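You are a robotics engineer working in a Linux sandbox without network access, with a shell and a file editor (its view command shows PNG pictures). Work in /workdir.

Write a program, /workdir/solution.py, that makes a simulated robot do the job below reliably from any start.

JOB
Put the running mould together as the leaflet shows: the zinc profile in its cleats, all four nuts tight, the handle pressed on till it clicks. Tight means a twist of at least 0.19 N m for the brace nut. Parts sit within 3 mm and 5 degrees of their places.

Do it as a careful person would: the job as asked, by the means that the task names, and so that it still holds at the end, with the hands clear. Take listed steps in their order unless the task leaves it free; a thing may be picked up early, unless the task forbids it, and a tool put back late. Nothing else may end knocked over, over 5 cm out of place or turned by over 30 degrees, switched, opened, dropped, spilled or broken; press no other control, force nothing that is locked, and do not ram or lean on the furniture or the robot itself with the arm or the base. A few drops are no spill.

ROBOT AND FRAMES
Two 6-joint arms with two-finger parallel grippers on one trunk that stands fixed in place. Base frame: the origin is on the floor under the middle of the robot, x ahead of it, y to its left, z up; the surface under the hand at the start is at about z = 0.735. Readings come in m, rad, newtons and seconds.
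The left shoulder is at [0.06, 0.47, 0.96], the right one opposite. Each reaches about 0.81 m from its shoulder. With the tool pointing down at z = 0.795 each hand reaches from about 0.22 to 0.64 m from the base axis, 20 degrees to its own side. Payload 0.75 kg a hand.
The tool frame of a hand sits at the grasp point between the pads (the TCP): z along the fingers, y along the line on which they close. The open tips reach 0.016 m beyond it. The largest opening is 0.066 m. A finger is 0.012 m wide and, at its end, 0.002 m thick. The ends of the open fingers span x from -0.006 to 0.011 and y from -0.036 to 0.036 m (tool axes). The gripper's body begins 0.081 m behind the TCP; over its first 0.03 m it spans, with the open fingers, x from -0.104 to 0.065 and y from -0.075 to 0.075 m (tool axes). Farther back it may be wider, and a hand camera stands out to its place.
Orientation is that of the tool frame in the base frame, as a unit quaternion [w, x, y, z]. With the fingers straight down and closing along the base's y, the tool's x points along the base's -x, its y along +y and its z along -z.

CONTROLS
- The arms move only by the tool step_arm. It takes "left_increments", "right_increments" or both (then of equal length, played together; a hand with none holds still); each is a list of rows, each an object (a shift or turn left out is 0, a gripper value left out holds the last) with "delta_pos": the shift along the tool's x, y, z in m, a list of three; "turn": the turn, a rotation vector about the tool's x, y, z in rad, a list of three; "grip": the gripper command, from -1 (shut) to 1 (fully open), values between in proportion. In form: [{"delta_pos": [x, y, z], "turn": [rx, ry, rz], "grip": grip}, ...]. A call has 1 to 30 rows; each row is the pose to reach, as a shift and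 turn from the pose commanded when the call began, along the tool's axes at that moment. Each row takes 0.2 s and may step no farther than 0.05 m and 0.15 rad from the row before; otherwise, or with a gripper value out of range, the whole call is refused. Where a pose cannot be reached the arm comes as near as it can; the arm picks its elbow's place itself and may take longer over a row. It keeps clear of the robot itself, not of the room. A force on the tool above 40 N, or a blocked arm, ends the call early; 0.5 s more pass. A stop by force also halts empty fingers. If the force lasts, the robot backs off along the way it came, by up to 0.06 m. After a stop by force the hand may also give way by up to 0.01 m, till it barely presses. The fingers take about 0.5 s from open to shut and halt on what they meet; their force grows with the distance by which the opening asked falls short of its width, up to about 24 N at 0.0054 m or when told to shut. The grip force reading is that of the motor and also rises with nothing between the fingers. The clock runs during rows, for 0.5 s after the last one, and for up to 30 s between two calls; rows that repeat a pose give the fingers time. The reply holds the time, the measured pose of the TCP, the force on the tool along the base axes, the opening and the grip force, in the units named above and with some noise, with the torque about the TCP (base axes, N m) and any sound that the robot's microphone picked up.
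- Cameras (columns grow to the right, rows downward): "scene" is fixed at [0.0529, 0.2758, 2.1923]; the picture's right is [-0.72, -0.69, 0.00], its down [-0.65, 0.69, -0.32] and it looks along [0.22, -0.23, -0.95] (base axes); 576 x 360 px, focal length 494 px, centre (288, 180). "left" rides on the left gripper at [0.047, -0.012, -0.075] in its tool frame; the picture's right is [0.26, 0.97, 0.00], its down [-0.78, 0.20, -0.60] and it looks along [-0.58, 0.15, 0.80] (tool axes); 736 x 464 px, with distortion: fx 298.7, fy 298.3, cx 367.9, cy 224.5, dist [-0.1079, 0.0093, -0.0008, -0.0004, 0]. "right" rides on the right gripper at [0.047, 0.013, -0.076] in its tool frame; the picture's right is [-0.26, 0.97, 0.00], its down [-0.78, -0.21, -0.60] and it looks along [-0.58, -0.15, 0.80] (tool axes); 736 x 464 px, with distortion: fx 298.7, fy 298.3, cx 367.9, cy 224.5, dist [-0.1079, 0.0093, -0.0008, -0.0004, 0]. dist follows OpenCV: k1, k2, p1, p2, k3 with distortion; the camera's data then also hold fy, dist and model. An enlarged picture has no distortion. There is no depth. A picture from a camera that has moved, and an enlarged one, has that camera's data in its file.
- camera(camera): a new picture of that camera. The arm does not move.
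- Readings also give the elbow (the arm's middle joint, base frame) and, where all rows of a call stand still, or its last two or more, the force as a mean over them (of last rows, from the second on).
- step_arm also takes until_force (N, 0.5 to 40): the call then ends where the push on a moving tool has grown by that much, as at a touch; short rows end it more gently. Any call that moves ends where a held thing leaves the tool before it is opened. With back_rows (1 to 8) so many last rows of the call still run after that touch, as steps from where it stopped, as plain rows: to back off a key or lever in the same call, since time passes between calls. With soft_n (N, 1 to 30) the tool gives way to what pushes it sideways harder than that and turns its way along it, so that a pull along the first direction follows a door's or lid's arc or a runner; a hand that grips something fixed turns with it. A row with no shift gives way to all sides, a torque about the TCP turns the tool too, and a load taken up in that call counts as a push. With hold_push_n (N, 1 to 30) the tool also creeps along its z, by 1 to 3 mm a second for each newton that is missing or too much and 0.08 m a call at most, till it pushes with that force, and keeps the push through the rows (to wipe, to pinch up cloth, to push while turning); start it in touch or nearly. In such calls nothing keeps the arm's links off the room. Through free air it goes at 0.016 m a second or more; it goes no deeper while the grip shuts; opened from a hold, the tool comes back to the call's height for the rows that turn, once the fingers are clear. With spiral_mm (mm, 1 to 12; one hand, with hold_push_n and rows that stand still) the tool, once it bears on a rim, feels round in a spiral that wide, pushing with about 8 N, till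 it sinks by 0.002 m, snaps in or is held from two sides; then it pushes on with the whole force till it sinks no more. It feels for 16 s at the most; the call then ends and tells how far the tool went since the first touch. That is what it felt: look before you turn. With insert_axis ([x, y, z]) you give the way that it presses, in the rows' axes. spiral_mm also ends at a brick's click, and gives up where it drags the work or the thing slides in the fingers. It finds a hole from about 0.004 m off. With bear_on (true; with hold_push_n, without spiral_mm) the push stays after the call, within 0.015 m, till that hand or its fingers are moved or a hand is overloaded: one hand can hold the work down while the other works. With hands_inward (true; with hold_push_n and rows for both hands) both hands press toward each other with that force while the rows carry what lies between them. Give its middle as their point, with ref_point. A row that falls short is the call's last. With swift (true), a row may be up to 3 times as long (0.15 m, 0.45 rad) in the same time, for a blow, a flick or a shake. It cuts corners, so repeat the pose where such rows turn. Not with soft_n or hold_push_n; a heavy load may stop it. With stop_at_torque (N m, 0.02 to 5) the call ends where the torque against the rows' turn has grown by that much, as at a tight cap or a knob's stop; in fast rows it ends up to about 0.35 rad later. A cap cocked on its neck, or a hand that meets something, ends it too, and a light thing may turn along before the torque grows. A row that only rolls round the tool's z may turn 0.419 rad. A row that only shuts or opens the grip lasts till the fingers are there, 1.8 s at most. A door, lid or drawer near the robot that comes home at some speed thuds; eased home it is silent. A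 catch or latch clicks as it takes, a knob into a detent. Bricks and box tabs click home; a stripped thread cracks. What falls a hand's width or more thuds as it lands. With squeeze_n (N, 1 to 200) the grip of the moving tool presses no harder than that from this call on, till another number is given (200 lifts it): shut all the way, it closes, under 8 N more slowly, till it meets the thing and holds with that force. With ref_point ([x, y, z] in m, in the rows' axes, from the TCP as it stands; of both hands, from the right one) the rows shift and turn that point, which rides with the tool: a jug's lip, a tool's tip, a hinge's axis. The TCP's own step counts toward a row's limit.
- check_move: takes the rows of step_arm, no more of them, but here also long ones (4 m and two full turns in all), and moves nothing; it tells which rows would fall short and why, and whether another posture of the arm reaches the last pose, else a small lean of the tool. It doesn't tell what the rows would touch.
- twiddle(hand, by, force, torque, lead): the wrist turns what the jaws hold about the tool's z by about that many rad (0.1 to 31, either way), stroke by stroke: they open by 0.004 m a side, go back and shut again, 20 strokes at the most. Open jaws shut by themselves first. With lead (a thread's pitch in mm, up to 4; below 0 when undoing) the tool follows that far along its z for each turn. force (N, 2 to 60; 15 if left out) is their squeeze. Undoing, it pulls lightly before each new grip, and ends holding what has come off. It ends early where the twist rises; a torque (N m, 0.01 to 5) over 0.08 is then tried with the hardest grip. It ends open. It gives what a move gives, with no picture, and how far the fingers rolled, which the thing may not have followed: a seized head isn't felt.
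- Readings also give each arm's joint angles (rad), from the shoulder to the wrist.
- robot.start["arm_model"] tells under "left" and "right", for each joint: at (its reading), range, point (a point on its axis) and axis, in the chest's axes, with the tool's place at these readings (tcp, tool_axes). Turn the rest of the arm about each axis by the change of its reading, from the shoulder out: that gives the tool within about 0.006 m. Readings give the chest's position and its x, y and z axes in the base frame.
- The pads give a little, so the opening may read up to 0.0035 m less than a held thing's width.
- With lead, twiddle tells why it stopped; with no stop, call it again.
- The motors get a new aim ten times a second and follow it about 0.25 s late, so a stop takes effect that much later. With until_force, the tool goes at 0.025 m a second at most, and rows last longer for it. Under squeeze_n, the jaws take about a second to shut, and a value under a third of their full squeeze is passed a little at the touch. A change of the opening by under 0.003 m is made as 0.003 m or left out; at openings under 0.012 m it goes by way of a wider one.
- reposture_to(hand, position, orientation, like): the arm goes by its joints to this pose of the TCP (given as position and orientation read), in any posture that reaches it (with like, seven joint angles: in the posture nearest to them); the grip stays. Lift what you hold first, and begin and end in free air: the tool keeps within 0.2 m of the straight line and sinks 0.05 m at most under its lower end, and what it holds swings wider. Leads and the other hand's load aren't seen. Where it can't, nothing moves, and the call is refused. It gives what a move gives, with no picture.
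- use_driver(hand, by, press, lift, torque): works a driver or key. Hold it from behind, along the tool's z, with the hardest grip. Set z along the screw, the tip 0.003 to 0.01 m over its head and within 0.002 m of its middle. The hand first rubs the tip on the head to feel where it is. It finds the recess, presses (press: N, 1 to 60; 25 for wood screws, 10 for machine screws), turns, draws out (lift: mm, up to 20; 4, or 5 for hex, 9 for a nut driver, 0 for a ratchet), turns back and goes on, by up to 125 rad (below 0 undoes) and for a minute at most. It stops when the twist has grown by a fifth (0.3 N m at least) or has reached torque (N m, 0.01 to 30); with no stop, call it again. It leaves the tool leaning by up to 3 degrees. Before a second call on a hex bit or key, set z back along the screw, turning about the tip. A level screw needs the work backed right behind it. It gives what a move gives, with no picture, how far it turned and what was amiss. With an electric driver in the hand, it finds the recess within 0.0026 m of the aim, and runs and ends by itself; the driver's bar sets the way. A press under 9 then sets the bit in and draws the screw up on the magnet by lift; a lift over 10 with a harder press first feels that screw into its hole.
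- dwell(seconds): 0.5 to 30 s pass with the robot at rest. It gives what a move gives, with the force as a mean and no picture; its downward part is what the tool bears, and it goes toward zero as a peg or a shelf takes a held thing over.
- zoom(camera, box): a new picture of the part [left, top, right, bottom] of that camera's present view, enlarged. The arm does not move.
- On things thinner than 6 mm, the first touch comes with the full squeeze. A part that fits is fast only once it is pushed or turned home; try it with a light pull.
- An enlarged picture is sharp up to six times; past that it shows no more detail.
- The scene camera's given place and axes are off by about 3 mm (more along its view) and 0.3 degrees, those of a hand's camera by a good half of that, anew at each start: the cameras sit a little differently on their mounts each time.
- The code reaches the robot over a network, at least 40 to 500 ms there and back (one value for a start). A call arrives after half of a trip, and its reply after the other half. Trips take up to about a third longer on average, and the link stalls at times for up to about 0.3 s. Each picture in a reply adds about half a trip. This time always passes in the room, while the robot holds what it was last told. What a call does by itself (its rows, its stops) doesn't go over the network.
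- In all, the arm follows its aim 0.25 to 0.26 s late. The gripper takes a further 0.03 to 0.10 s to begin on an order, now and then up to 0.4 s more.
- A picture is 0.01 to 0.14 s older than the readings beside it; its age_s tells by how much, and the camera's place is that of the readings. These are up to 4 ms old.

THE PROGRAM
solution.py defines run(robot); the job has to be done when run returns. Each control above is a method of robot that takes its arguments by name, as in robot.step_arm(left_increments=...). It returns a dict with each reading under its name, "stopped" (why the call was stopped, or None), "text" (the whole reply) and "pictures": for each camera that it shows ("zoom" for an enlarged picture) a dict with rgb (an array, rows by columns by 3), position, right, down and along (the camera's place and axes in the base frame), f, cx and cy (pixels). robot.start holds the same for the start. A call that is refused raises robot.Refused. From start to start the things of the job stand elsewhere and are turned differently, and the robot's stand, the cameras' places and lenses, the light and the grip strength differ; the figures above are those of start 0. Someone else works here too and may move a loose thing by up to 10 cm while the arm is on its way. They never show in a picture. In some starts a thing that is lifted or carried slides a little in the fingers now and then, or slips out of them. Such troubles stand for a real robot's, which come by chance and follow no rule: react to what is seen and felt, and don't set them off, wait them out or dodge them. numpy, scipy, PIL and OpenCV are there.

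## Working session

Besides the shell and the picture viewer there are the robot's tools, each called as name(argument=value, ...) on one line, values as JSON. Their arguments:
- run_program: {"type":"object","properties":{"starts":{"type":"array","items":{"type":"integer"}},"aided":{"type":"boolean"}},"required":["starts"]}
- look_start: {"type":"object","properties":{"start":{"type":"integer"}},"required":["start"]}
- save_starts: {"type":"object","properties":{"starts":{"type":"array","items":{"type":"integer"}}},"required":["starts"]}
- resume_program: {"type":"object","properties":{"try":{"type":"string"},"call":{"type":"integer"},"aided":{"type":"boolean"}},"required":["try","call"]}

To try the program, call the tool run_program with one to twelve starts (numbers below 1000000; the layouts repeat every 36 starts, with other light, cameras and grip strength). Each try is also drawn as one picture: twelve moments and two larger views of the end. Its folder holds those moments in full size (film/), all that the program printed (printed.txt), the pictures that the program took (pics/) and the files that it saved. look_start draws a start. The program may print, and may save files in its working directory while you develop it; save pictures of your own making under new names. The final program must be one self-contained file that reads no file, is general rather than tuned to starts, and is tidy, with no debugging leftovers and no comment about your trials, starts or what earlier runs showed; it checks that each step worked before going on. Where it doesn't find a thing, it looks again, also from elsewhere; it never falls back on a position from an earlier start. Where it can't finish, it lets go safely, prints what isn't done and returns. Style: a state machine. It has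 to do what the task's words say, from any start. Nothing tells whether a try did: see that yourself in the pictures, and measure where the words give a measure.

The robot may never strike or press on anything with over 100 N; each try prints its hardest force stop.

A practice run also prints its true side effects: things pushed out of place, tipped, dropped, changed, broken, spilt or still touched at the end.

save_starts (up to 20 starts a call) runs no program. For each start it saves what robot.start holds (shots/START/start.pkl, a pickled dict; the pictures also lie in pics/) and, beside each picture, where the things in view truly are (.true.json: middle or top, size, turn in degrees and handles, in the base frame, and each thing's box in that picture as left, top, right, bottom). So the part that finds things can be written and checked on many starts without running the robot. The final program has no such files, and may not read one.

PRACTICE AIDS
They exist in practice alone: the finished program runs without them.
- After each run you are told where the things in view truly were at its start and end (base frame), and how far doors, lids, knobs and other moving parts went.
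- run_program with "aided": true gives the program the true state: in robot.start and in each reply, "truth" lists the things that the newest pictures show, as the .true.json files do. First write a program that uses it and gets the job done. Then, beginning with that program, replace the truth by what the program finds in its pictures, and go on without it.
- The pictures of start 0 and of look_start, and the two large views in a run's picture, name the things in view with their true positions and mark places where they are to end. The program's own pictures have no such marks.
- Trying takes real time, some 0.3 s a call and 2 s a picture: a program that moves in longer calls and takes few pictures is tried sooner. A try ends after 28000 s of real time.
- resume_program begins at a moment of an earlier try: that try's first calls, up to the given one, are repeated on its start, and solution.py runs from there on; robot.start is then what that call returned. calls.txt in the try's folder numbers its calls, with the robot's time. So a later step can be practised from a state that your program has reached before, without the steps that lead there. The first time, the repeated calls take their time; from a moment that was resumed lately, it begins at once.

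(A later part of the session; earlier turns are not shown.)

```bash
cd /workdir && cat src/e_arm.py src/f_space.py
```

```text
# ---------------------------------------------------------------- the arms

LINKS = np.array([(0, 0, 0), (0, 0, 0), (0.06, 0, 0.3), (0, 0, 0.3), (0, 0, 0), (0, 0, 0)])
WRIST_TO_TOOL = 0.1997
LOWEST = np.array([-0.9, -1.6, 0.5, -2.4, -1.7, -2.85])
HIGHEST = np.array([1.9, 1.21, 2.9, 2.4, 2.1, 2.85])
STRAIGHT = 0.25  # the wrist does no work while it is bent by less than this
HOME = np.array([0.0, -0.25, 1.8, 0.0, 1.55, 0.0])
SAG = np.array([0.5, 26, 5, 0, 1, 0]) * 1e-3  # a joint rests within its FRICTION of this far from its aim
FRICTION = np.array([2.5, 21.5, 4, 1, 1, 2]) * 1e-3
LEARN = 0.4
TOUCH, OVERLOAD = 2.5, 18  # N, upward on the tool
DOWN = spin(Y, np.pi)
OPEN = 0.066
LIGHT, UNLIMITED = 7, 200  # N of squeeze: so little that a part turns between the pads, and no limit


class Arm:
    """An arm: its kinematics with the errors learnt so far, and moves that allow for its joints' friction."""

    def __init__(self, rig, scene, side):
        self.rig, self.scene, self.side = rig, scene, side
        start, sign = rig.robot.start, 1 if side == 'right' else -1
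        self.sign = sign
        self.shoulder = np.array(start['chest position']) + (0.06, -0.47 * sign, 0)
        self.axes = np.array([sign * Z, Y, Y, sign * Z, Y, sign * Z])
        self.errors, self.span = np.zeros(9), scene.enrol(self, 9)
        self.hand = Node(scene, self, pose(), sigmas(0.5, 0.12))
        self.q = None
        self.read(start)
        self.lens_place = carry(inv(self.reading), start['pictures'][side]['position'])
        self.camera = Node(scene, self.hand, pose(), np.zeros(6))
        self.forget()
        self.view = Picture(start['pictures'][side], self)
        self.aim, self.synced = self.q.copy(), False
        self.sag = SAG
        self.load_width, self.squeeze = 0, UNLIMITED
        scene.arms.append(self)

    def forget(self):
        """Takes the errors of the joints, of the shoulder's place and of the camera's mount to be unknown."""
        self.correct(-self.errors)
        self.scene.fade(self.span, 0, np.r_[np.array([0.6, 0.5, 0.6, 2, 2.2, 3]) * DEG, np.full(3, 3.5 * MM)])
        self.camera.attach(self.hand, shift(self.lens_place), sigmas(1.8, 0.3))

    def frames(self, q):
        """The frames of the six joints and of the tool, without the errors."""
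        frames = [shift(self.shoulder)]
        for k in range(6):
            frames.append(frames[-1] @ shift(LINKS[k]) @ spin(self.axes[k], q[..., k]))
        return frames[1:] + [frames[-1] @ shift(WRIST_TO_TOOL * Z)]

    def solve(self, T, like=None):
        """Joint angles for a pose of the tool, without the errors; NaN beyond reach.

        The wrist bends the same way as in the joint angles 'like', or else the way that suits best.
        """
        wrist = T[..., :3, 3] - T[..., :3, 2] * WRIST_TO_TOOL - self.shoulder
        upper, fore, kink = norm(LINKS[2]), norm(LINKS[3]), np.arctan2(LINKS[2, 0], LINKS[2, 2])
        cosine = (norm(wrist) ** 2 - upper ** 2 - fore ** 2) / (2 * upper * fore)
        bend = np.arccos(np.clip(cosine, -1, 1))
        swing = np.arctan2(wrist[..., 1], wrist[..., 0])
        pitch = (np.arctan2(norm(wrist[..., :2]), wrist[..., 2]) - kink
                 - np.arctan2(fore * np.sin(bend), upper + fore * np.cos(bend)))
        rest = inv(spin(Z, swing) @ spin(Y, pitch + bend + kink)) @ T
        sign = self.sign
        q = np.stack([sign * swing, pitch, bend + kink, sign * np.arctan2(rest[..., 1, 2], rest[..., 0, 2]),
                      np.arccos(np.clip(rest[..., 2, 2], -1, 1)), sign * np.arctan2(rest[..., 2, 1], -rest[..., 2, 0])], -1)
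        q = np.where(np.abs(cosine)[..., None] > 1, np.nan, q)
        flipped = q * (1, 1, 1, 1, -1, 1) - np.pi * np.sign(q) * (0, 0, 0, 1, 0, 1)
        flip = self.margin(q) < np.minimum(self.margin(flipped), 0.3) if like is None else like[..., 4] < 0
        return np.where(np.asarray(flip)[..., None], flipped, q)

    def tool_at(self, q):
        return shift(self.errors[6:]) @ self.frames(q + self.errors[:6])[-1] @ self.hand.local

    def joints_for(self, T, like=None):
        return self.solve(shift(-self.errors[6:]) @ T @ inv(self.hand.local), like) - self.errors[:6]

    @staticmethod
    def margin(q):
        """How far the joints are from their limits; negative beyond them."""
        limits = np.minimum(q - LOWEST, HIGHEST - q).min(-1)
        return np.nan_to_num(np.minimum(limits, np.abs(q[..., 4]) - STRAIGHT), nan=-1.0)

    def read(self, reply):
        w, x, y, z = reply[self.side + '_orientation']
        self.reading = pose(Rotation.from_quat([x, y, z, w]).as_matrix(), reply[self.side + '_position'])
        self.width = reply[self.side + '_width']
        self.force, self.moment = np.array(reply[self.side + '_wrist_force']), np.array(reply[self.side + '_moment'])
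        rough = np.delete(reply[self.side + '_joint angles'], 2)
        q = self.solve(self.reading, rough)
        q = q if np.all(np.abs(q - rough) < 0.05) else rough
        if self.q is not None:
            kept = np.exp(-np.sum(np.maximum(np.abs(q - self.q) - 0.002, 0)) / 1.2)
            self.scene.fade(self.hand.span, kept, sigmas(0.5, 0.12))
            self.hand.local = nudged(pose(), kept * offset(pose(), self.hand.local))
        self.q = q
        self.remainder = inv(self.frames(q)[-1]) @ self.reading
        self.correct(np.zeros(9))

    def correct(self, x):
        self.errors = self.errors + x
        self.joints = shift(self.errors[6:]) @ np.array(self.frames(self.q + self.errors[:6]))
        self.world = self.joints[-1] @ self.remainder

    def twists(self, about):
        axes = np.einsum('kij,kj->ki', self.joints[:6, :3, :3], self.axes)
        matrix = np.zeros((6, len(self.scene.covariance)))
        matrix[:, self.span] = np.c_[np.c_[np.cross(axes, about - self.joints[:6, :3, 3]), axes].T, np.eye(6)[:, :3]]
        return matrix

    @property
    def tool(self):
        return self.hand.world

    @property
    def load(self):
        return next((part for part in self.scene.parts if part.parent is self.hand), None)

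    def bodies(self):
        tool = self.tool
        fingers = [(FINGERS[side], tool @ shift(side * self.width / 2 * Y)) for side in (-1, 1)]
        return fingers + [(PALM, tool), ([FOREARM], self.joints[2])]

    def send(self, aims, width=None, **options):
        """Commands these joint angles, a row for each."""
        for first in range(0, len(aims), 30):
            chunk = np.array(aims[first:first + 30])
            steps = inv(self.frames(self.aim)[-1]) @ self.frames(chunk)[-1]
            rows = [{'delta_pos': step[:3, 3].tolist(), 'turn': turn_of(step).tolist()} for step in steps]
            if width is not None:
                for row in rows:
                    row['grip'] = float(np.clip(2 * width / OPEN - 1, -1, 1))
            reply = self.rig.call('step_arm', **{self.side + '_increments': rows}, **options)
            self.aim = chunk[-1]
            if reply['stopped']:
                self.lose_aim()
            part = self.load
            if part and self.width < 0.4 * self.load_width:
                part.lose()
                raise Failed('the %s slipped out of the fingers' % part.name)
            if reply['stopped']:
                break
        return reply

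    def lose_aim(self):
        self.aim, self.synced = self.q - SAG, False

    def sync(self):
        """Commands the aim outright, as increments drift and a stop loses it. The hand has to be in free air."""
        if not self.synced:
            self.aim = np.clip(self.q - SAG - FRICTION, LOWEST - 0.1, HIGHEST + 0.05)
        T = self.frames(self.aim)[-1]
        self.rig.call('reposture_to', hand=self.side, position=T[:3, 3].tolist(),
                      orientation=np.roll(Rotation.from_matrix(T[:3, :3]).as_quat(), 1).tolist(),
                      like=np.insert(self.aim, 2, 0).tolist())
        self.synced = True

    def paced(self, aims, pace):
        """The same way from the present aim, in rows of at most pace metres."""
        rows, last = [], self.aim
        for aim in aims:
            trace = self.frames(last + np.linspace(0, 1, 9)[:, None] * (aim - last))[-1]
            steps = offset(trace[:-1], trace[1:])
            count = int(np.ceil(8 * max(norm(steps[:, :3]).max() / pace, norm(steps[:, 3:]).max() / 0.13, 1e-3)))
            rows += [last + (aim - last) * (k + 1) / count for k in range(count)]
            last = aim
        return rows

    def follow(self, path, pace=0.04, width=None, **options):
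        """Goes through these joint angles, each commanded beyond by what its friction will hold back."""
        aims, last, resting = [], self.q, self.q
        lag = np.clip(self.q - self.aim, self.sag - FRICTION, self.sag + FRICTION)
        for q in path:
            moving = np.abs(q - resting) > 8e-4
            before, lag = lag, np.where(moving, self.sag - np.sign(q - resting) * FRICTION, lag)
            aims += [last - lag, q - lag] if np.abs(lag - before).max() > 0.01 else [q - lag]
            last, resting = q, np.where(moving, q, resting)
        aims = self.paced(aims, pace)
        return self.send(aims + aims[-1:], width, **options)

    def glide(self, goal, pace=0.01, width=None, **options):
        """Takes the tool along a straight line to the goal."""
        whole = offset(self.tool, goal)
        count = int(np.ceil(norm(whole[:3]) / pace + 1e-6))
        path = self.joints_for(nudged(self.tool, np.outer(np.arange(1, count + 1) / count, whole)), self.q)
        if self.margin(path[-1]) < -0.15 or np.isnan(path).any():
            raise Failed('out of the %s hand\'s reach' % self.side)
        return self.follow(path, 2 * pace, width, **options)

    def rise(self, height):
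        """Takes the tool straight up, as far towards this height as it reaches."""
        goals = shift(np.outer(np.linspace(height, 0, 12), Z)) @ self.tool
        self.glide(goals[np.argmax(self.margin(self.joints_for(goals, self.q)) > min(self.margin(self.q), 0) - 0.05)])

    def edge(self, goal, point, free=True):
        """One small step that brings a point of the tool's frame to where the goal puts it, by the surest joints.

        In free air, and wherever it bears on nothing, the joints' sag is learnt from how far they went.
        """
        here = carry(self.tool, point)
        weights = 1 / sigmas((0.25, 0.25, 0.6), (0.5, 0.5, 0.2))
        wanted = np.r_[carry(goal, point) - here, offset(self.tool, goal)[3:]] * weights
        slopes = self.twists(here)[:, self.span][:, :6] * weights[:, None]
        choices = []
        for shoulder, elbow in itertools.product((0, 1), (0, 1)):
            used = slopes * (1, shoulder, elbow, 1, 1, 1)
            change = np.linalg.solve(used.T @ used + np.eye(6) / 0.025 ** 2, used.T @ wanted)
            reverses = change[1] * (self.q - self.aim - self.sag)[1] > 0
            choices.append((np.sum((used @ change - wanted) ** 2) + 0.5 * shoulder + 2.5 * elbow + 5 * reverses, change))
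        change = min(choices, key=lambda choice: choice[0])[1]
        way = np.sign(change) * (np.abs(change) > np.array([0.6, 0.5, 1, 1, 1, 1.5]) * 1e-3)
        aim = np.where(way, self.q + change - self.sag + way * FRICTION, self.aim)
        if not self.send(self.paced([aim], 0.015))['stopped'] and (free or self.force[2] < TOUCH):
            lag = self.q - self.aim
            sag = self.sag + LEARN * np.abs(way) * np.clip(lag - self.sag + way * FRICTION, -0.01, 0.01)
            self.sag = np.clip(sag, SAG - 0.02, SAG + 0.02)

    def settle(self, goal, point, within, tries=8):
        """Edges until a point of the tool's frame is where the goal puts it. Gives the miss, with height counting less."""
        for attempt in range(tries + 1):
            miss = norm((carry(goal, point) - carry(self.tool, point)) * (1, 1, 0.4))
            if attempt == tries or self.force[2] > OVERLOAD or (miss < within and norm(offset(self.tool, goal)[3:] * (1, 1, 2.5)) < 1 * DEG):
                return miss
            self.edge(goal, point)

    def grip(self, width, squeeze=UNLIMITED):
        options = {} if squeeze == self.squeeze else {'squeeze_n': squeeze}
        self.squeeze = squeeze
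        self.send([self.aim] * 3, width, **options)


class Overhead:
    """The fixed camera above the table."""

    def __init__(self, rig, scene):
        self.side, self.scene, self.reading = 'scene', scene, pose()
        self.lens_place = np.array(rig.robot.start['pictures']['scene']['position'])
        self.camera = Node(scene, None, shift(self.lens_place), sigmas((3, 3, 6), 0.3))


class Rig:
    """The robot with both arms; every reply updates their readings."""

    def __init__(self, robot, scene):
        self.robot, self.clicks = robot, 0
        self.left, self.right = self.arms = [Arm(self, scene, side) for side in ('left', 'right')]
        self.overhead = Overhead(self, scene)

    def call(self, control, **arguments):
        reply = getattr(self.robot, control)(**arguments)
        self.clicks += any(sound in reply['text'].partition('heard')[2] for sound in ('click', 'snap'))
        for arm in self.arms:
            if arm.side + '_position' in reply:
                arm.read(reply)
        return reply

    def other(self, arm):
        return self.left if arm is self.right else self.right

    def photograph(self, arm):
        return Picture(self.call('camera', camera=arm.side)['pictures'][arm.side], arm)

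    def enlarge(self, arm, point, radius):
        """An enlarged picture of what lies within the radius of the point."""
        view = arm.view
        half = view.size * np.clip(radius * view.focal[1] / norm(point - arm.camera.place) / view.size[1], 0.085, 0.49)
        middle = np.clip(view.project(point), half, view.size - half)
        area = np.r_[middle - half, middle + half].astype(int).tolist()
        return Picture(self.call('zoom', camera=arm.side, box=area)['pictures']['zoom'], arm)


# ---------------------------------------------------------------- free space and paths

def skin(solids, spacing):
    """Points on the pieces' surfaces, about spacing mm apart."""
    points = []
    for a, b, c in np.concatenate([solid.triangles for solid in solids]):
        steps = np.linspace(0, 1, int(max(norm(b - a), norm(c - a)) / (spacing * MM) * 1.5) + 2)
        u, v = (w.reshape(-1, 1) for w in np.meshgrid(steps, steps))
        points.append((a + u * (b - a) + v * (c - a))[(u + v)[:, 0] < 1.001])
    points = np.concatenate([solid.corners for solid in solids] + points)
    return points[np.unique(np.round(points / (spacing * MM)), axis=0, return_index=True)[1]]


FINGER_SKIN = {side: np.concatenate([skin(FINGERS[side][:1], 5), skin(FINGERS[side][1:], 10)]) for side in (-1, 1)}
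PALM_SKIN = np.concatenate([skin(PALM[:2] + [CAMERA_CASE], 11), skin(PALM[2:], 30)])
FOREARM_SKIN = skin([FOREARM], 35)


def gaps(points, bodies, standing=True, far=0.04):
    """Least distance, up to 'far', of each set of points from the bodies. Standing bodies reach down to the floor."""
    flat = points.reshape(-1, 3)
    gap = np.full(len(flat), far)

    def beyond(subset, corners):
        low, high = corners.min(0) - standing * Z, corners.max(0)
        distance = np.maximum(low - flat[subset], flat[subset] - high).max(1)
        return subset[distance < gap[subset]], distance[distance < gap[subset]]

    for solids, T in bodies:
        pieces = [carry(T, solid.corners) for solid in solids]
        top = max(corners[:, 2].max() for corners in pieces)
        near = beyond(np.flatnonzero(flat[:, 2] < top + far), np.concatenate(pieces))[0]
        for solid, corners in zip(solids, pieces):
            subset, distance = beyond(near, corners)
            if len(subset):
                planes = solid.planes @ inv(T)
                planes = planes[(planes[:, 2] > -0.3) | (not standing)]
                distance = np.maximum(distance, (flat[subset] @ planes[:, :3].T + planes[:, 3]).max(1))
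                gap[subset] = np.minimum(gap[subset], distance)
    return gap.reshape(points.shape[:-1]).min(-1)


def hand_room(T, width, obstacles, far=0.04):
    """The hand's least distance from the obstacles at each of these poses of the tool."""
    fingers = np.concatenate([FINGER_SKIN[side] + side * width / 2 * Y for side in (-1, 1)])
    return np.minimum(gaps(carry(T, fingers), obstacles, far=far), gaps(carry(T, PALM_SKIN), obstacles, far=far) - 5 * MM)


class Space:
    """Tells where a hand has room, and takes it there."""

    def __init__(self, rig, scene):
        self.rig, self.scene = rig, scene

    def obstacles(self, without=()):
        return [TRUNK] + [part.body for part in self.scene.parts if part.known and not part.held and part not in without]

    @staticmethod
    def room(arm, q, width, obstacles, load=None, far=0.04):
        """The arm's least distance, up to 'far', from the obstacles at each of these sets of joint angles."""
        result = []
        for first in range(0, len(q), 200):
            some = q[first:first + 200]
            tool = arm.tool_at(some)
            rooms = [hand_room(tool, width, obstacles, far),
                     gaps(carry(arm.frames(some)[2], FOREARM_SKIN), obstacles, far=far) - 5 * MM]
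            result.append(np.min(rooms if load is None else rooms + [gaps(carry(tool, load), obstacles, far=far)], 0))
        return np.concatenate(result) if result else np.zeros(0)

    def apart(self, arm, q, other_q=None):
        """The arm's least distance from the other arm at each of these sets of joint angles."""
        other = self.rig.other(arm)
        other_q = other.q if other_q is None else other_q
        tool = other.tool_at(other_q)
        bodies = [(FINGERS[side], tool @ shift(side * OPEN / 2 * Y)) for side in (-1, 1)]
        bodies += [(PALM + [CAMERA_CASE], tool), ([FOREARM], other.frames(other_q)[2])]
        bodies += [(other.load.solids, tool @ other.load.local)] if other.load else []
        points = np.concatenate([PALM_SKIN] + [FINGER_SKIN[side][::4] + side * OPEN / 2 * Y for side in (-1, 1)])
        points = np.concatenate([carry(arm.tool_at(q), points), carry(arm.frames(q)[2], FOREARM_SKIN)], 1)
        return gaps(points, bodies, standing=False)

    @staticmethod
    def raised(arm, q, rise):
        """Joint angles that lift the tool by rise, and draw it towards the shoulder as far as the reach demands."""
        T = shift(rise * Z) @ arm.tool_at(q)
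        inward = unit((arm.shoulder - T[:3, 3] + T[:3, 2] * WRIST_TO_TOOL) * (1, 1, 0))
        q = arm.joints_for(shift(np.outer(np.arange(0, 0.2, 0.002), inward)) @ T, q)
        q = q[np.argmax(np.nan_to_num(q[:, 2]) >= LOWEST[2])]
        return np.clip(q, LOWEST - 0.05, HIGHEST + 0.05)

    @staticmethod
    def bridged(stops):
        """The same stops, with two more wherever the wrist passes through straight, so that it does so alone."""
        result = stops[:1]
        for a, b in zip(stops, stops[1:]):
            if a[4] * b[4] < 0:
                middle = a + (b - a) * a[4] / (a[4] - b[4])
                result += [middle + np.sign(end[4]) * STRAIGHT * np.eye(6)[4] for end in (a, b)]
            result.append(b)
        return np.array(result)

    def ways(self, arm, goal):
        """Stops on the way to these joint angles: none, then ever higher ones, then detours, which have to be better."""
        ends, random = (arm.q, goal), self.scene.random
        yield [], 0
        for height in (0.88, 0.93, 0.98, 1.03, 1.08):
            yield [self.raised(arm, q, max(height - arm.tool_at(q)[2, 3], 0)) for q in ends], 0
        for _ in range(80):
            first, last = (self.raised(arm, q, random.uniform(0, 0.2)) for q in ends)
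            middle = np.average([first, last, HOME], 0, random.uniform(size=3)) + random.normal(0, 0.25, 6)
            if arm.margin(middle) > 0:
                yield [first, middle, last], 6 * MM

    def route(self, arm, goal):
        """The plainest way to these joint angles that is well clear of everything."""
        ends = arm.tool_at(np.array([arm.q, goal]))
        load = carry(arm.load.local, skin(arm.load.solids, 10)) if arm.load else None
        obstacles, best = self.obstacles(), (-np.inf, None)
        for stops, handicap in self.ways(arm, goal):
            if best[0] >= -handicap:
                break
            if np.isnan(stops).any():
                continue
            stops = self.bridged([arm.q] + stops + [goal])
            way = np.concatenate([np.linspace(a, b, int(np.abs(b - a).max() / 0.04) + 2) for a, b in zip(stops, stops[1:])])
            room = np.minimum(self.room(arm, way, arm.width, obstacles, load), self.apart(arm, way))
            strayed = norm(arm.tool_at(way)[:, None, :2, 3] - ends[:, :2, 3])
            wanted = np.minimum(room[[0, -1]] + 0.3 * strayed - 2 * MM, 0.022).min(1)
            best = max(best, ((room - wanted).min(), list(stops[1:])), key=lambda choice: choice[0])
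        if best[0] < -0.014 or self.apart(arm, goal[None])[0] < 5 * MM:
            raise Failed('no free way for the %s hand' % arm.side)
        return best[1]

    def travel(self, arm, goal, width=None):
        """Takes the hand through free air to these joint angles."""
        for _ in range(3):
            if not arm.synced:
                arm.sync()
            arm.sag = SAG
            reply = arm.follow(self.route(arm, goal), *((0.025, None) if arm.load else (0.04, width)))
            if not reply['stopped'] and np.abs(arm.q - goal).max() < 0.06:
                return
            arm.synced = False
        raise Failed('the %s hand did not get to its place' % arm.side)

    def park(self, but=None):
        """Takes the hands out of the way, the one that is nearer to its rest first."""
        for arm in sorted(self.rig.arms, key=lambda arm: norm(arm.tool[:3, 3] - arm.tool_at(HOME)[:3, 3])):
            if arm is not but and np.abs(arm.q - HOME).max() > 0.1:
                self.travel(arm, HOME)
```

```bash
cd /workdir && cat src/g_eyes.py
```

```text
# ---------------------------------------------------------------- looking

BOARD_TOP = 0.744
BOARD_HALF = np.array([0.1795, 0.45])
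FLOOR = [box((-2000, 2000), (-2000, 2000), (700, 734), 'board', True)], pose()
FLAT = sigmas((1, 1, 0.02), (0.01, 0.01, 0.6))
# Where the large parts stand in the kit, on the board: x, y and z in mm, and the heading in degrees.
KIT = {'slipper': (-5.5, 70, 0, 0), 'stock': (89.6, -251, 0, 0), 'zinc': (4.6, -295.7, 0, 0),
       'long brace': (94.6, 300.5, 8, 91), 'short brace': (34.6, 300.5, 8, 88)}
# Views of the board's left half: the point in mm, the distance in m, and slant, bearing and lean in degrees.
SURVEY = [((20, 220), 0.47, 10, 35, 0), ((-90, 70), 0.34, 15, 10, 15), ((130, 110), 0.36, 35, -30, -10),
          ((130, 400), 0.33, 25, 50, 0), ((-90, 430), 0.30, 0, -25, 15), ((-110, 260), 0.30, 5, 85, -15),
          ((120, 270), 0.28, 45, 0, 12), ((-20, 90), 0.30, 25, -70, 0)]


def attitude(bearing, tilt, lean=0.0):
    """The tool turned to a bearing, then tilted with its camera underneath, then leant sideways."""
    return spin(Z, bearing) @ spin(Y, -np.asarray(tilt)) @ spin(X, lean) @ DOWN


def bearing_of(way):
    return np.arctan2(way[..., 1], way[..., 0])


def tints(colours):
    """How much these log colours, taken against the board's, are like those of a nut, a pillar and the handle."""
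    red, blue = colours[:, 0] - colours[:, 1], colours[:, 2] - colours[:, 1]
    warmth, handle = red + 0.4 * blue, np.clip((red - 0.55) / 0.15, 0, 1)
    return np.array([np.clip((-warmth - 0.05) / 0.05, 0, 1),
                     np.clip((warmth - 0.07) / 0.06, 0, 1) * (1 - handle) * (blue < -0.5 * red), handle])


class Eyes:
    """Points the hand cameras, and keeps the scene up to date with what they see."""

    def __init__(self, rig, scene, space):
        self.rig, self.scene, self.space = rig, scene, space
        self.board = scene.named('board')

    def viewpoint(self, arm, point, distance, slant, bearing, lean=0.0, sight=13 * DEG, clear=None, others=()):
        """Joint angles for a view of the point that is as near to the one described as reach and room allow.

        The line of sight slants from the vertical, and passes the fingers at the angle 'sight' to the tool's axis.
        With 'clear', nothing farther than that from the point may block it.
        'Others' are joint angles that the other arm is going to have.
        """
        scale, tilted, turned = combinations((1, 0.85, 0.7, 1.2, 1.45), np.arange(-30, 31, 10) * DEG,
                                             np.arange(-90, 91, 15) * DEG)
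        T = attitude(bearing_of(point - arm.shoulder) + bearing + turned, slant - sight + tilted, lean)
        T = shift(point) @ T @ shift(-arm.lens_place - np.outer(scale * distance, (-np.sin(sight), 0, np.cos(sight))))
        q = arm.joints_for(T)
        usable, obstacles = arm.margin(q) > 0.1, self.space.obstacles()
        if clear is not None:
            ways = unit(carry(T, arm.lens_place) - point)
            bodies = obstacles + self.rig.other(arm).bodies()
            for start in point + 0.008 * np.array([X, -X, Y, -Y]):
                usable &= np.isinf(cast(bodies, start, ways, clear)[0])
        order = np.argsort(2 * np.abs(np.log(scale)) + 2 * np.abs(tilted) + 1.5 * np.abs(turned) + (q[:, 4] < 0))
        q = q[order[usable[order]]]
        for first in range(0, len(q), 12):
            some = q[first:first + 12]
            rooms = [self.space.apart(arm, some, other) for other in [self.rig.other(arm).q, *others]]
            free = np.min(rooms + [self.space.room(arm, some, OPEN, obstacles)], 0) > 0.025
            if free.any():
                return some[free][0]
        return None

    def take_to(self, arm, q, width=None):
        """Takes an empty hand to a viewpoint, if there is one. Gives whether it got there."""
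        if q is None:
            return False
        try:
            self.space.travel(arm, q, width)
        except Failed:
            return False
        return True

    def picture(self, arm, point=None, radius=0.03):
        return self.rig.photograph(arm) if point is None else self.rig.enlarge(arm, point, radius)

    def look(self, arm, point=None, radius=0.03):
        """Fits the scene to a new picture, enlarged if a point is given."""
        picture = self.picture(arm, point, radius)
        return picture, self.scene.absorb(picture)

    def sees(self, look, part, spread, pivot=None):
        """Whether the look shows the part; None if it is out of view. It may have strayed by many spreads."""
        picture, shares = look
        if shares.get(part) is None or shares[part] >= SEEN:
            return shares.get(part) and True
        covariance = self.scene.covariance.copy()
        for scale in (3, 8):
            part.loosen(scale * spread, pivot)
            if (self.scene.fit(picture, part, SEEN + 0.1) or 0) >= SEEN + 0.1:
                return True
        self.scene.covariance = covariance
        return False

    def watch_from_side(self, arm, point, others):
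        """Points the other hand's camera at the place where this arm works. Gives that hand, if it has a view."""
        other = self.rig.other(arm)
        q = None if other.load else self.viewpoint(other, point, 0.3, 65 * DEG, 0, clear=0.025, others=others)
        return other if self.take_to(other, q) else None

    def views(self, point, distance, angles):
        """Takes the nearer hand to views of the point, one for each slant and bearing, and yields that hand."""
        arm = self.rig.left if point[1] > 0 else self.rig.right
        for slant, bearing in angles:
            for arm in (arm, self.rig.other(arm)):
                self.space.park(but=arm)
                q = self.viewpoint(arm, point, distance, slant * DEG, bearing * DEG, clear=0.03)
                if self.take_to(arm, q):
                    yield arm
                    break

    # ------------------------------------------------------------ how things rest

    def ground(self, points):
        """Height of the board or the table under these points."""
        local = carry(inv(self.board.world), points)
        return self.board.place[2] - 9 * MM * np.any(np.abs(local[..., :2]) > BOARD_HALF, -1)

    def rested(self, part, T):
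        """These poses of a part, lowered or raised until it lies on the board or the table."""
        corners = carry(T, part.corners)
        return shift(np.multiply.outer((self.ground(corners) - corners[..., 2]).max(-1), Z)) @ T

    def relief(self, without=()):
        """A function that gives the height of whatever is known to lie under some points."""
        cell, corner, counts, eye = 0.003, np.array([0.05, -0.8]), np.array([300, 540]), np.array([0.5, 0, 100])
        cells = np.indices(counts).reshape(2, -1).T
        rays = unit(np.c_[corner + cell * cells, np.full(len(cells), BOARD_TOP)] - eye)
        depth = cast(self.space.obstacles(without)[1:], eye, rays)[0]
        heights = np.maximum(eye[2] + depth * rays[:, 2], self.board.place[2] - 9 * MM).reshape(counts)

        def under(points):
            index = np.clip(((points[..., :2] - corner) / cell + 0.5).astype(int), 0, counts - 1)
            return heights[index[..., 0], index[..., 1]]

        return under

    def settled(self, part, T):
        """The pose that a part comes to rest in when it is let go in pose T."""
        return self.rested(part, levelled(T) if angle_between(T[:3, 2], Z) < 45 * DEG else T)

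    # ------------------------------------------------------------ finding things

    def lock_on(self, picture):
        """Fits a camera that may be far off to the board and all that is on it. Gives whether they then agree."""
        scene = self.scene
        best = (0, before := scene.snapshot())
        for _ in range(5):
            scene.restore(before)
            scene.fit(picture, self.board, along=[part for part in scene.parts if part.known and part is not self.board])
            shares = {part.kind: share for part, share in scene.absorb(picture).items() if share is not None}
            score = np.mean([shares.get('board', 0)] * 3 + list(shares.values()))
            best = max(best, (score, scene.snapshot()), key=lambda entry: entry[0])
            if score > 0.8 and shares.get('slipper', 1) > 0.7:
                break
        scene.restore(best[1] if best[0] > 0.55 else before)
        return best[0] > 0.55

    def lay_out_kit(self):
        """Expects the large parts in their places in the kit."""
        for name, (x, y, z, yaw) in KIT.items():
            part = self.scene.named(name)
            part.attach(self.board, shift(np.array([x, y, z]) * MM) @ spin(Z, yaw * DEG),
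                        sigmas((2, 2, 0.05), (0.03, 1 if name == 'zinc' else 0.03, 1.5)))
            part.known = True

    def find_board(self):
        """Slides a drawing of the board and its parts over the overhead picture until their colours agree."""
        picture = self.rig.photograph(self.rig.overhead)
        board, camera = self.board, picture.pose[:3, 3]
        board.local, board.known = shift((0.45, 0, BOARD_TOP)), True
        grid = combinations(np.arange(-0.19, 0.25, 0.012), np.arange(-0.52, 0.52, 0.012), [0]).T
        rays = unit(carry(board.world, grid) - camera)
        depth, colour = cast([part.body for part in self.scene.parts if part.known], camera, rays)
        met = np.isfinite(depth)
        points, colour = carry(inv(board.world), camera + rays[met] * depth[met, None]), tinted(colour[met])
        x, y, yaw = combinations(np.arange(0.25, 0.66, 0.012), np.arange(-0.24, 0.25, 0.012),
                                 np.arange(-12, 13, 4) * DEG)
        poses = shift(np.c_[x, y, np.full(len(x), BOARD_TOP)]) @ spin(Z, yaw)
        cells = combinations(np.arange(2, picture.size[0], 4), np.arange(2, picture.size[1], 4)).T
        blockers = self.scene.bodies(picture, self.scene.parts)
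        free = np.isinf(cast(blockers, camera, picture.rays(cells))[0]).reshape(picture.size // 4).T
        scores = []
        for some in np.array_split(poses, 100):
            uv = picture.pixels(carry(inv(picture.pose) @ some, points))
            weight = cv2.remap(np.float32(free), np.float32(uv / 4), None, cv2.INTER_NEAREST)[..., None]
            seen, expected = (v - np.sum(v * weight, 1, keepdims=True) / (weight.sum(1, keepdims=True) + 1)
                              for v in (tinted(np.log(picture.sample(uv, 2))), colour))
            both, first, second = (np.sum(v * weight, (1, 2)) for v in (seen * expected, seen ** 2, expected ** 2))
            scores.append(both / np.sqrt(first * second + 1e3))
        board.attach(None, poses[np.argmax(np.concatenate(scores))], sigmas((15, 15, 1), (0.02, 0.02, 2)))
        board.known = self.lock_on(picture)
        if not board.known:
            raise Failed('the board is not to be seen')

    def survey(self, turn=0):
        """Pictures of the whole table from both hands. They also teach the scene the arms' errors."""
        pictures = []
        for arm in self.rig.arms:
            self.space.travel(self.rig.other(arm), HOME, OPEN)
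            count = len(pictures)
            for (x, y), distance, slant, bearing, lean in SURVEY:
                point = carry(self.board.world, np.array([x, -arm.sign * y, 0]) * MM)
                q = self.viewpoint(arm, point, distance, slant * DEG, -arm.sign * (bearing + turn) * DEG,
                                   -arm.sign * lean * DEG, 22 * DEG)
                if self.take_to(arm, q, OPEN):
                    picture = self.rig.photograph(arm)
                    pictures += [picture.pin(self.board)] if self.lock_on(picture) else []
            if len(pictures) < count + len(SURVEY) // 2:
                self.board.known = False
                raise Failed('the %s hand\'s pictures do not agree with each other' % arm.side)
        return pictures

    def look_around(self, point, distance, angles):
        return [self.look(arm)[0].pin(self.board) for arm in self.views(point, distance, angles)]

    def colour_votes(self, pictures, points, without=()):
        """How clearly the pictures show each small part's colour at these points, and how many show them at all."""
        votes, views = np.zeros((3, len(points))), np.zeros(len(points))
        plain = np.log(np.add(COLOURS['board'], 12))
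        for picture in pictures:
            eye, bodies = picture.pose[:3, 3], self.scene.bodies(picture, without)
            uv, to = picture.project(points), points - eye
            k = np.flatnonzero(picture.inside(uv) & (angle_between(to, picture.pose[:3, 2]) < 1.1) & (norm(to) < 0.7))
            depth, expected = cast(bodies, eye, unit(to[k]))
            k = k[(depth > norm(to[k])) & (tints(expected - plain).max(0) < 0.9)]
            grid = combinations(np.arange(10, picture.size[0], 30), np.arange(10, picture.size[1], 30)).T
            bare = norm(cast(bodies, eye, picture.rays(grid))[1] - plain) < 0.01
            if len(k) and bare.sum() > 5:
                board = np.median(picture.sample(grid[None, bare], 1)[0], 0)
                votes[:, k] += tints(np.log(picture.sample(uv[None, k], 1)[0] / board))
                views[k] += 1
        return dict(zip(('nut', 'pillar', 'handle'), votes / (views + 0.6))), views

    def candidates(self, pictures):
        """Spots where small parts may lie, the likeliest first, and the points of the table that no picture shows."""
        xs, ys = np.arange(-0.2, 0.27, 0.004), np.arange(-0.54, 0.54, 0.004)
        points = carry(self.board.world, combinations(xs, ys, [0]).T)
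        points[:, 2] = self.relief()(points) + 10 * MM
        votes, views = self.colour_votes(pictures, points)
        spots = []
        for kind, vote in votes.items():
            vote = cv2.GaussianBlur(vote.reshape(len(xs), len(ys)), (0, 0), 1.3).ravel()
            for _ in range(12):
                peak, distance = vote.max(), norm(points[:, :2] - points[vote.argmax(), :2])
                if peak < 0.15:
                    break
                blob = (distance < (0.045 if kind == 'pillar' else 0.018)) & (vote > 0.75 * peak)
                spot = np.average(points[blob], 0, vote[blob])
                spots.append((peak, kind, spot))
                vote[(distance < 0.02) | blob | (norm(points - spot) < 0.02)] = 0
        return [(kind, spot) for _, kind, spot in sorted(spots, key=lambda entry: -entry[0])], points[views == 0]

    def agreement(self, part, pictures, T):
        """Fits a part to the pictures from pose T. Gives the share of its edges found, and the pose."""
        for spread in (sigmas((2, 2, 1), 5), sigmas(1, 3)) if part.round else (sigmas(5, 6), sigmas(2, 3)):
            part.move_to(self.board, T, spread)
            shares = [self.scene.fit(picture, part, 0.3) for picture in pictures]
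            T = part.world
        return np.mean([s for s in shares if s is not None] or [0]), T

    def guesses(self, part, pictures, spot, postures, reach, step):
        """The likeliest poses of a part that rests within reach of the spot, one for each tilt and bearing."""
        places = spot * (1, 1, 0) + combinations(*[np.arange(-reach, reach + MM, step)] * 2, [0]).T
        under, ranked = self.relief([part]), []
        points = skin(part.solids, 8) - part.middle
        for tilt, bearing in postures:
            turn = spin(Z, bearing * DEG) @ spin(Y, tilt * DEG)
            heights = (under(places[:, None] + carry(turn, points)) - carry(turn, points)[:, 2]).max(1)
            poses = shift(places + np.outer(heights, Z)) @ turn @ shift(-part.middle)
            body, scores = (part.solids, poses[len(poses) // 2]), np.zeros(len(poses))
            for picture in pictures:
                outline = Outline(picture, [body], self.scene.bodies(picture, [part]) if part.round else [FLOOR], 70)
                if len(outline) > 11:
                    scores += outline.scores(poses, 0.7 * step * picture.focal[0] / norm(spot - picture.pose[:3, 3]))
            ranked.append((scores.max(), poses[scores.argmax()]))
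        return [T for _, T in sorted(ranked, key=lambda entry: -entry[0])]

    def lay_down(self, part, T):
        """Takes a part to rest in pose T, and to stand flat on the board or the table if it nearly does."""
        if part.kind in ('pillar', 'brace') and T[2, 2] < -0.2:
            T = T @ shift(part.middle) @ spin(X, np.pi) @ shift(-part.middle)
        flat = self.settled(part, T)
        if angle_between(T[:3, 2], Z) < (7 if part.round else 2) * DEG and abs(T[2, 3] - flat[2, 3]) < 3 * MM:
            part.move_to(self.board, flat, sigmas((1, 1, 0.2), (0.2, 0.2, 1)))
        else:
            part.move_to(self.board, T, sigmas(1, 2))

    def recognise(self, part, pictures, spot):
        """Finds how a round part lies near the spot: in its usual posture, in any other, or end for end."""
        usual = [(81, a) for a in range(0, 360, 15)] if part.kind == 'handle' else [(0, 0)]
        every = [(tilt, a) for tilt in range(0, 91 if part.kind == 'pillar' else 181, 15)
                 for a in np.linspace(0, 360, int(23 * np.sin(tilt * DEG)) + 1, endpoint=False)]
        best, reach = (0, None), 0.021 if part.kind == 'pillar' else 0.015

        def candidates():
            yield from self.guesses(part, pictures, spot, usual, reach, 3 * MM)[:5]
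            yield from self.guesses(part, pictures, spot, every, reach, 3 * MM)[:20]
            for flip, along in itertools.product((np.pi, 0), (-5, 0, 5)):
                yield best[1] @ shift(part.middle + along * MM * Z) @ spin(X, flip) @ shift(-part.middle)

        for T in candidates():
            best = max(self.agreement(part, pictures, T), best, key=lambda entry: entry[0])
            if best[0] > 0.83:
                break
        self.lay_down(part, best[1])
        part.known = best[0] > SURE
        if part.known and part.kind == 'nut':
            self.turns_over(part, pictures, 0)

    def turns_over(self, nut, pictures, margin):
        """Takes a nut to lie with its collar the other way, if that accounts for more edges. Gives whether it does."""
        before, middle, choices = self.scene.snapshot(), np.array(HOLDS['nut'][1][0]) * MM, []
        for T in nut.world @ shift(middle) @ spin(X, [0, np.pi]) @ shift(-middle):
            share, T = self.agreement(nut, pictures, T)
            count = sum(len(self.scene.outline(picture, [nut], 2000)) for picture in pictures)
            choices.append(((2 * share - 1) * count, T))
            self.scene.restore(before)
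        turned = choices[1][0] > max(choices[0][0], 0) * (1 + margin) + 30 * margin
        if turned:
            self.lay_down(nut, choices[1][1])
        return turned

    def find_fallen(self, part, pictures):
        """Finds a long part around where it was last: straight below, toppled or leaning, turned, or rolled."""
        hint, spot, best = levelled(part.world), np.r_[part.centre[:2], BOARD_TOP], (0, 0, None)
        tilts = (0, 12, -12, 24, -24, 40, -40) if part.kind == 'brace' else (0, *range(-105, 106, 15))
        for picture in pictures:
            picture.explain([self.scene.outline(picture, [other], 3000).place(other.world)[0]
                             for other in self.scene.parts if other.known])

        def candidates():
            yield from (shift(-drop * Z) @ hint for drop in np.arange(0, hint[2, 3] - BOARD_TOP + 0.012, 0.012))
            for turns in (range(-42, 43, 7), range(49, 140 if part.kind == 'brace' else 315, 7)):
                postures = itertools.product(set(tilts), heading(hint) / DEG + np.array(turns))
                yield from self.guesses(part, pictures, spot, postures, 0.112, 8 * MM)[:10]
                for roll in (-60, -30, 30, 60) if part.kind == 'brace' else ():
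                    yield best[2] @ shift(part.middle) @ spin(X, roll * DEG) @ shift(-part.middle)

        for T in candidates():
            share, T = self.agreement(part, pictures, T)
            outlines = [self.scene.outline(picture, [part]) for picture in pictures]
            novelty = np.mean([outline.scores(T[None], 2)[0] for outline in outlines if len(outline) > 11] or [0])
            best = max((share + novelty, novelty, T), best, key=lambda entry: entry[0])
            if best[0] > (1.55 if part.kind == 'brace' else 1.3):
                break
        self.lay_down(part, best[2])
        if best[0] < 1.05 or best[1] < 0.3:
            part.local = inv(self.board.world) @ hint
            part.lose()

    def has_colour(self, part, pictures):
        points = part.centre + 6 * MM * np.array([X, -X, Y, -Y, Z, -Z])
        return self.colour_votes(pictures, points, [part])[0][part.kind].mean() > 0.15

    def slide_to_fit(self, part, pictures, T, reach, turn):
        """Finds a large part that stands as in pose T, but up to reach away and turned by up to turn."""
        step, centre = max(0.005, part.radius / 25), carry(T, part.middle)
        x, y, yaw = combinations(*[np.arange(-reach, reach + MM, step)] * 2, np.arange(-turn, turn + MM, 5 * DEG))
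        poses = shift(centre + np.c_[x, y, 0 * x]) @ spin(Z, yaw) @ shift(-centre) @ T
        best, hint = (0.6, None), part.world
        part.move_to(self.board, T, FLAT)
        outlines = [self.scene.outline(picture, [part] + part.riders, 400) for picture in pictures]
        outlines = sorted((outline for outline in outlines if len(outline) > 25), key=len, reverse=True)[:3]
        for outline in outlines:
            outline.keep(np.ones(len(outline)), 110)
            picture = outline.picture
            scores = outline.scores(poses, max(2, step * picture.focal[0] / norm(centre - picture.pose[:3, 3])))
            for _ in range(4):
                k = scores.argmax()
                part.move_to(self.board, poses[k], sigmas((4, 4, 0.1), (0.05, 0.05, 2.5)))
                shares = [self.scene.fit(other.picture, part) for other in [outline] + outlines][1:]
                share = np.mean([s for s in shares if s is not None] or [0])
                best = max(best, (share, part.world), key=lambda entry: entry[0])
                scores[(np.hypot(x - x[k], y - y[k]) < 3 * step) & (np.abs(yaw - yaw[k]) < 12 * DEG)] = -1
            if best[0] > 0.8:
                break
        part.move_to(self.board, hint if best[1] is None else best[1], sigmas((2, 2, 0.1), (0.05, 0.05, 1)))
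        part.known = best[1] is not None

    def lose_knocked(self, parts, pictures):
        """Loses those of the parts that are in plain view of several pictures, yet show in none. Gives them."""
        knocked = []
        for part in (part for part in parts if not part.held and not part.riders):
            plain = [picture for picture in pictures if len(self.scene.outline(picture, [part])) > 30]
            if len(plain) > 1 and not any(self.sees((one, {part: 0}), part, FLAT) for one in plain):
                part.lose()
                knocked.append(part)
        return knocked

    def missing(self):
        return [part for part in self.scene.parts if not part.known and part.kind != 'leaflet']

    def search(self, pictures):
        """Finds the missing parts that the pictures show. Gives the points of the table that they do not show."""
        for part in self.missing():
            if part.kind == 'slipper':
                for turn in (30 * DEG, 90 * DEG):
                    if not part.known:
                        self.slide_to_fit(part, pictures, self.rested(part, levelled(part.world)), 0.12, turn)
            elif not part.round:
                self.find_fallen(part, pictures)
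        spots, unseen = self.candidates(pictures)
        for kind, spot in spots:
            parts = [part for part in self.missing() if part.kind == kind]
            if parts and self.colour_votes(pictures, spot[None])[0][kind][0] > 0.1:
                wide, enlarged = [], []
                for arm in self.views(spot, 0.22, ((30, 35), (50, -25))):
                    wide.append(self.look(arm)[0].pin(self.board))
                    enlarged.append(self.rig.enlarge(arm, spot, 0.045).pin(self.board))
                self.recognise(parts[0], enlarged, spot)
                if parts[0].known and not self.has_colour(parts[0], wide):
                    parts[0].lose()
        return unseen
```

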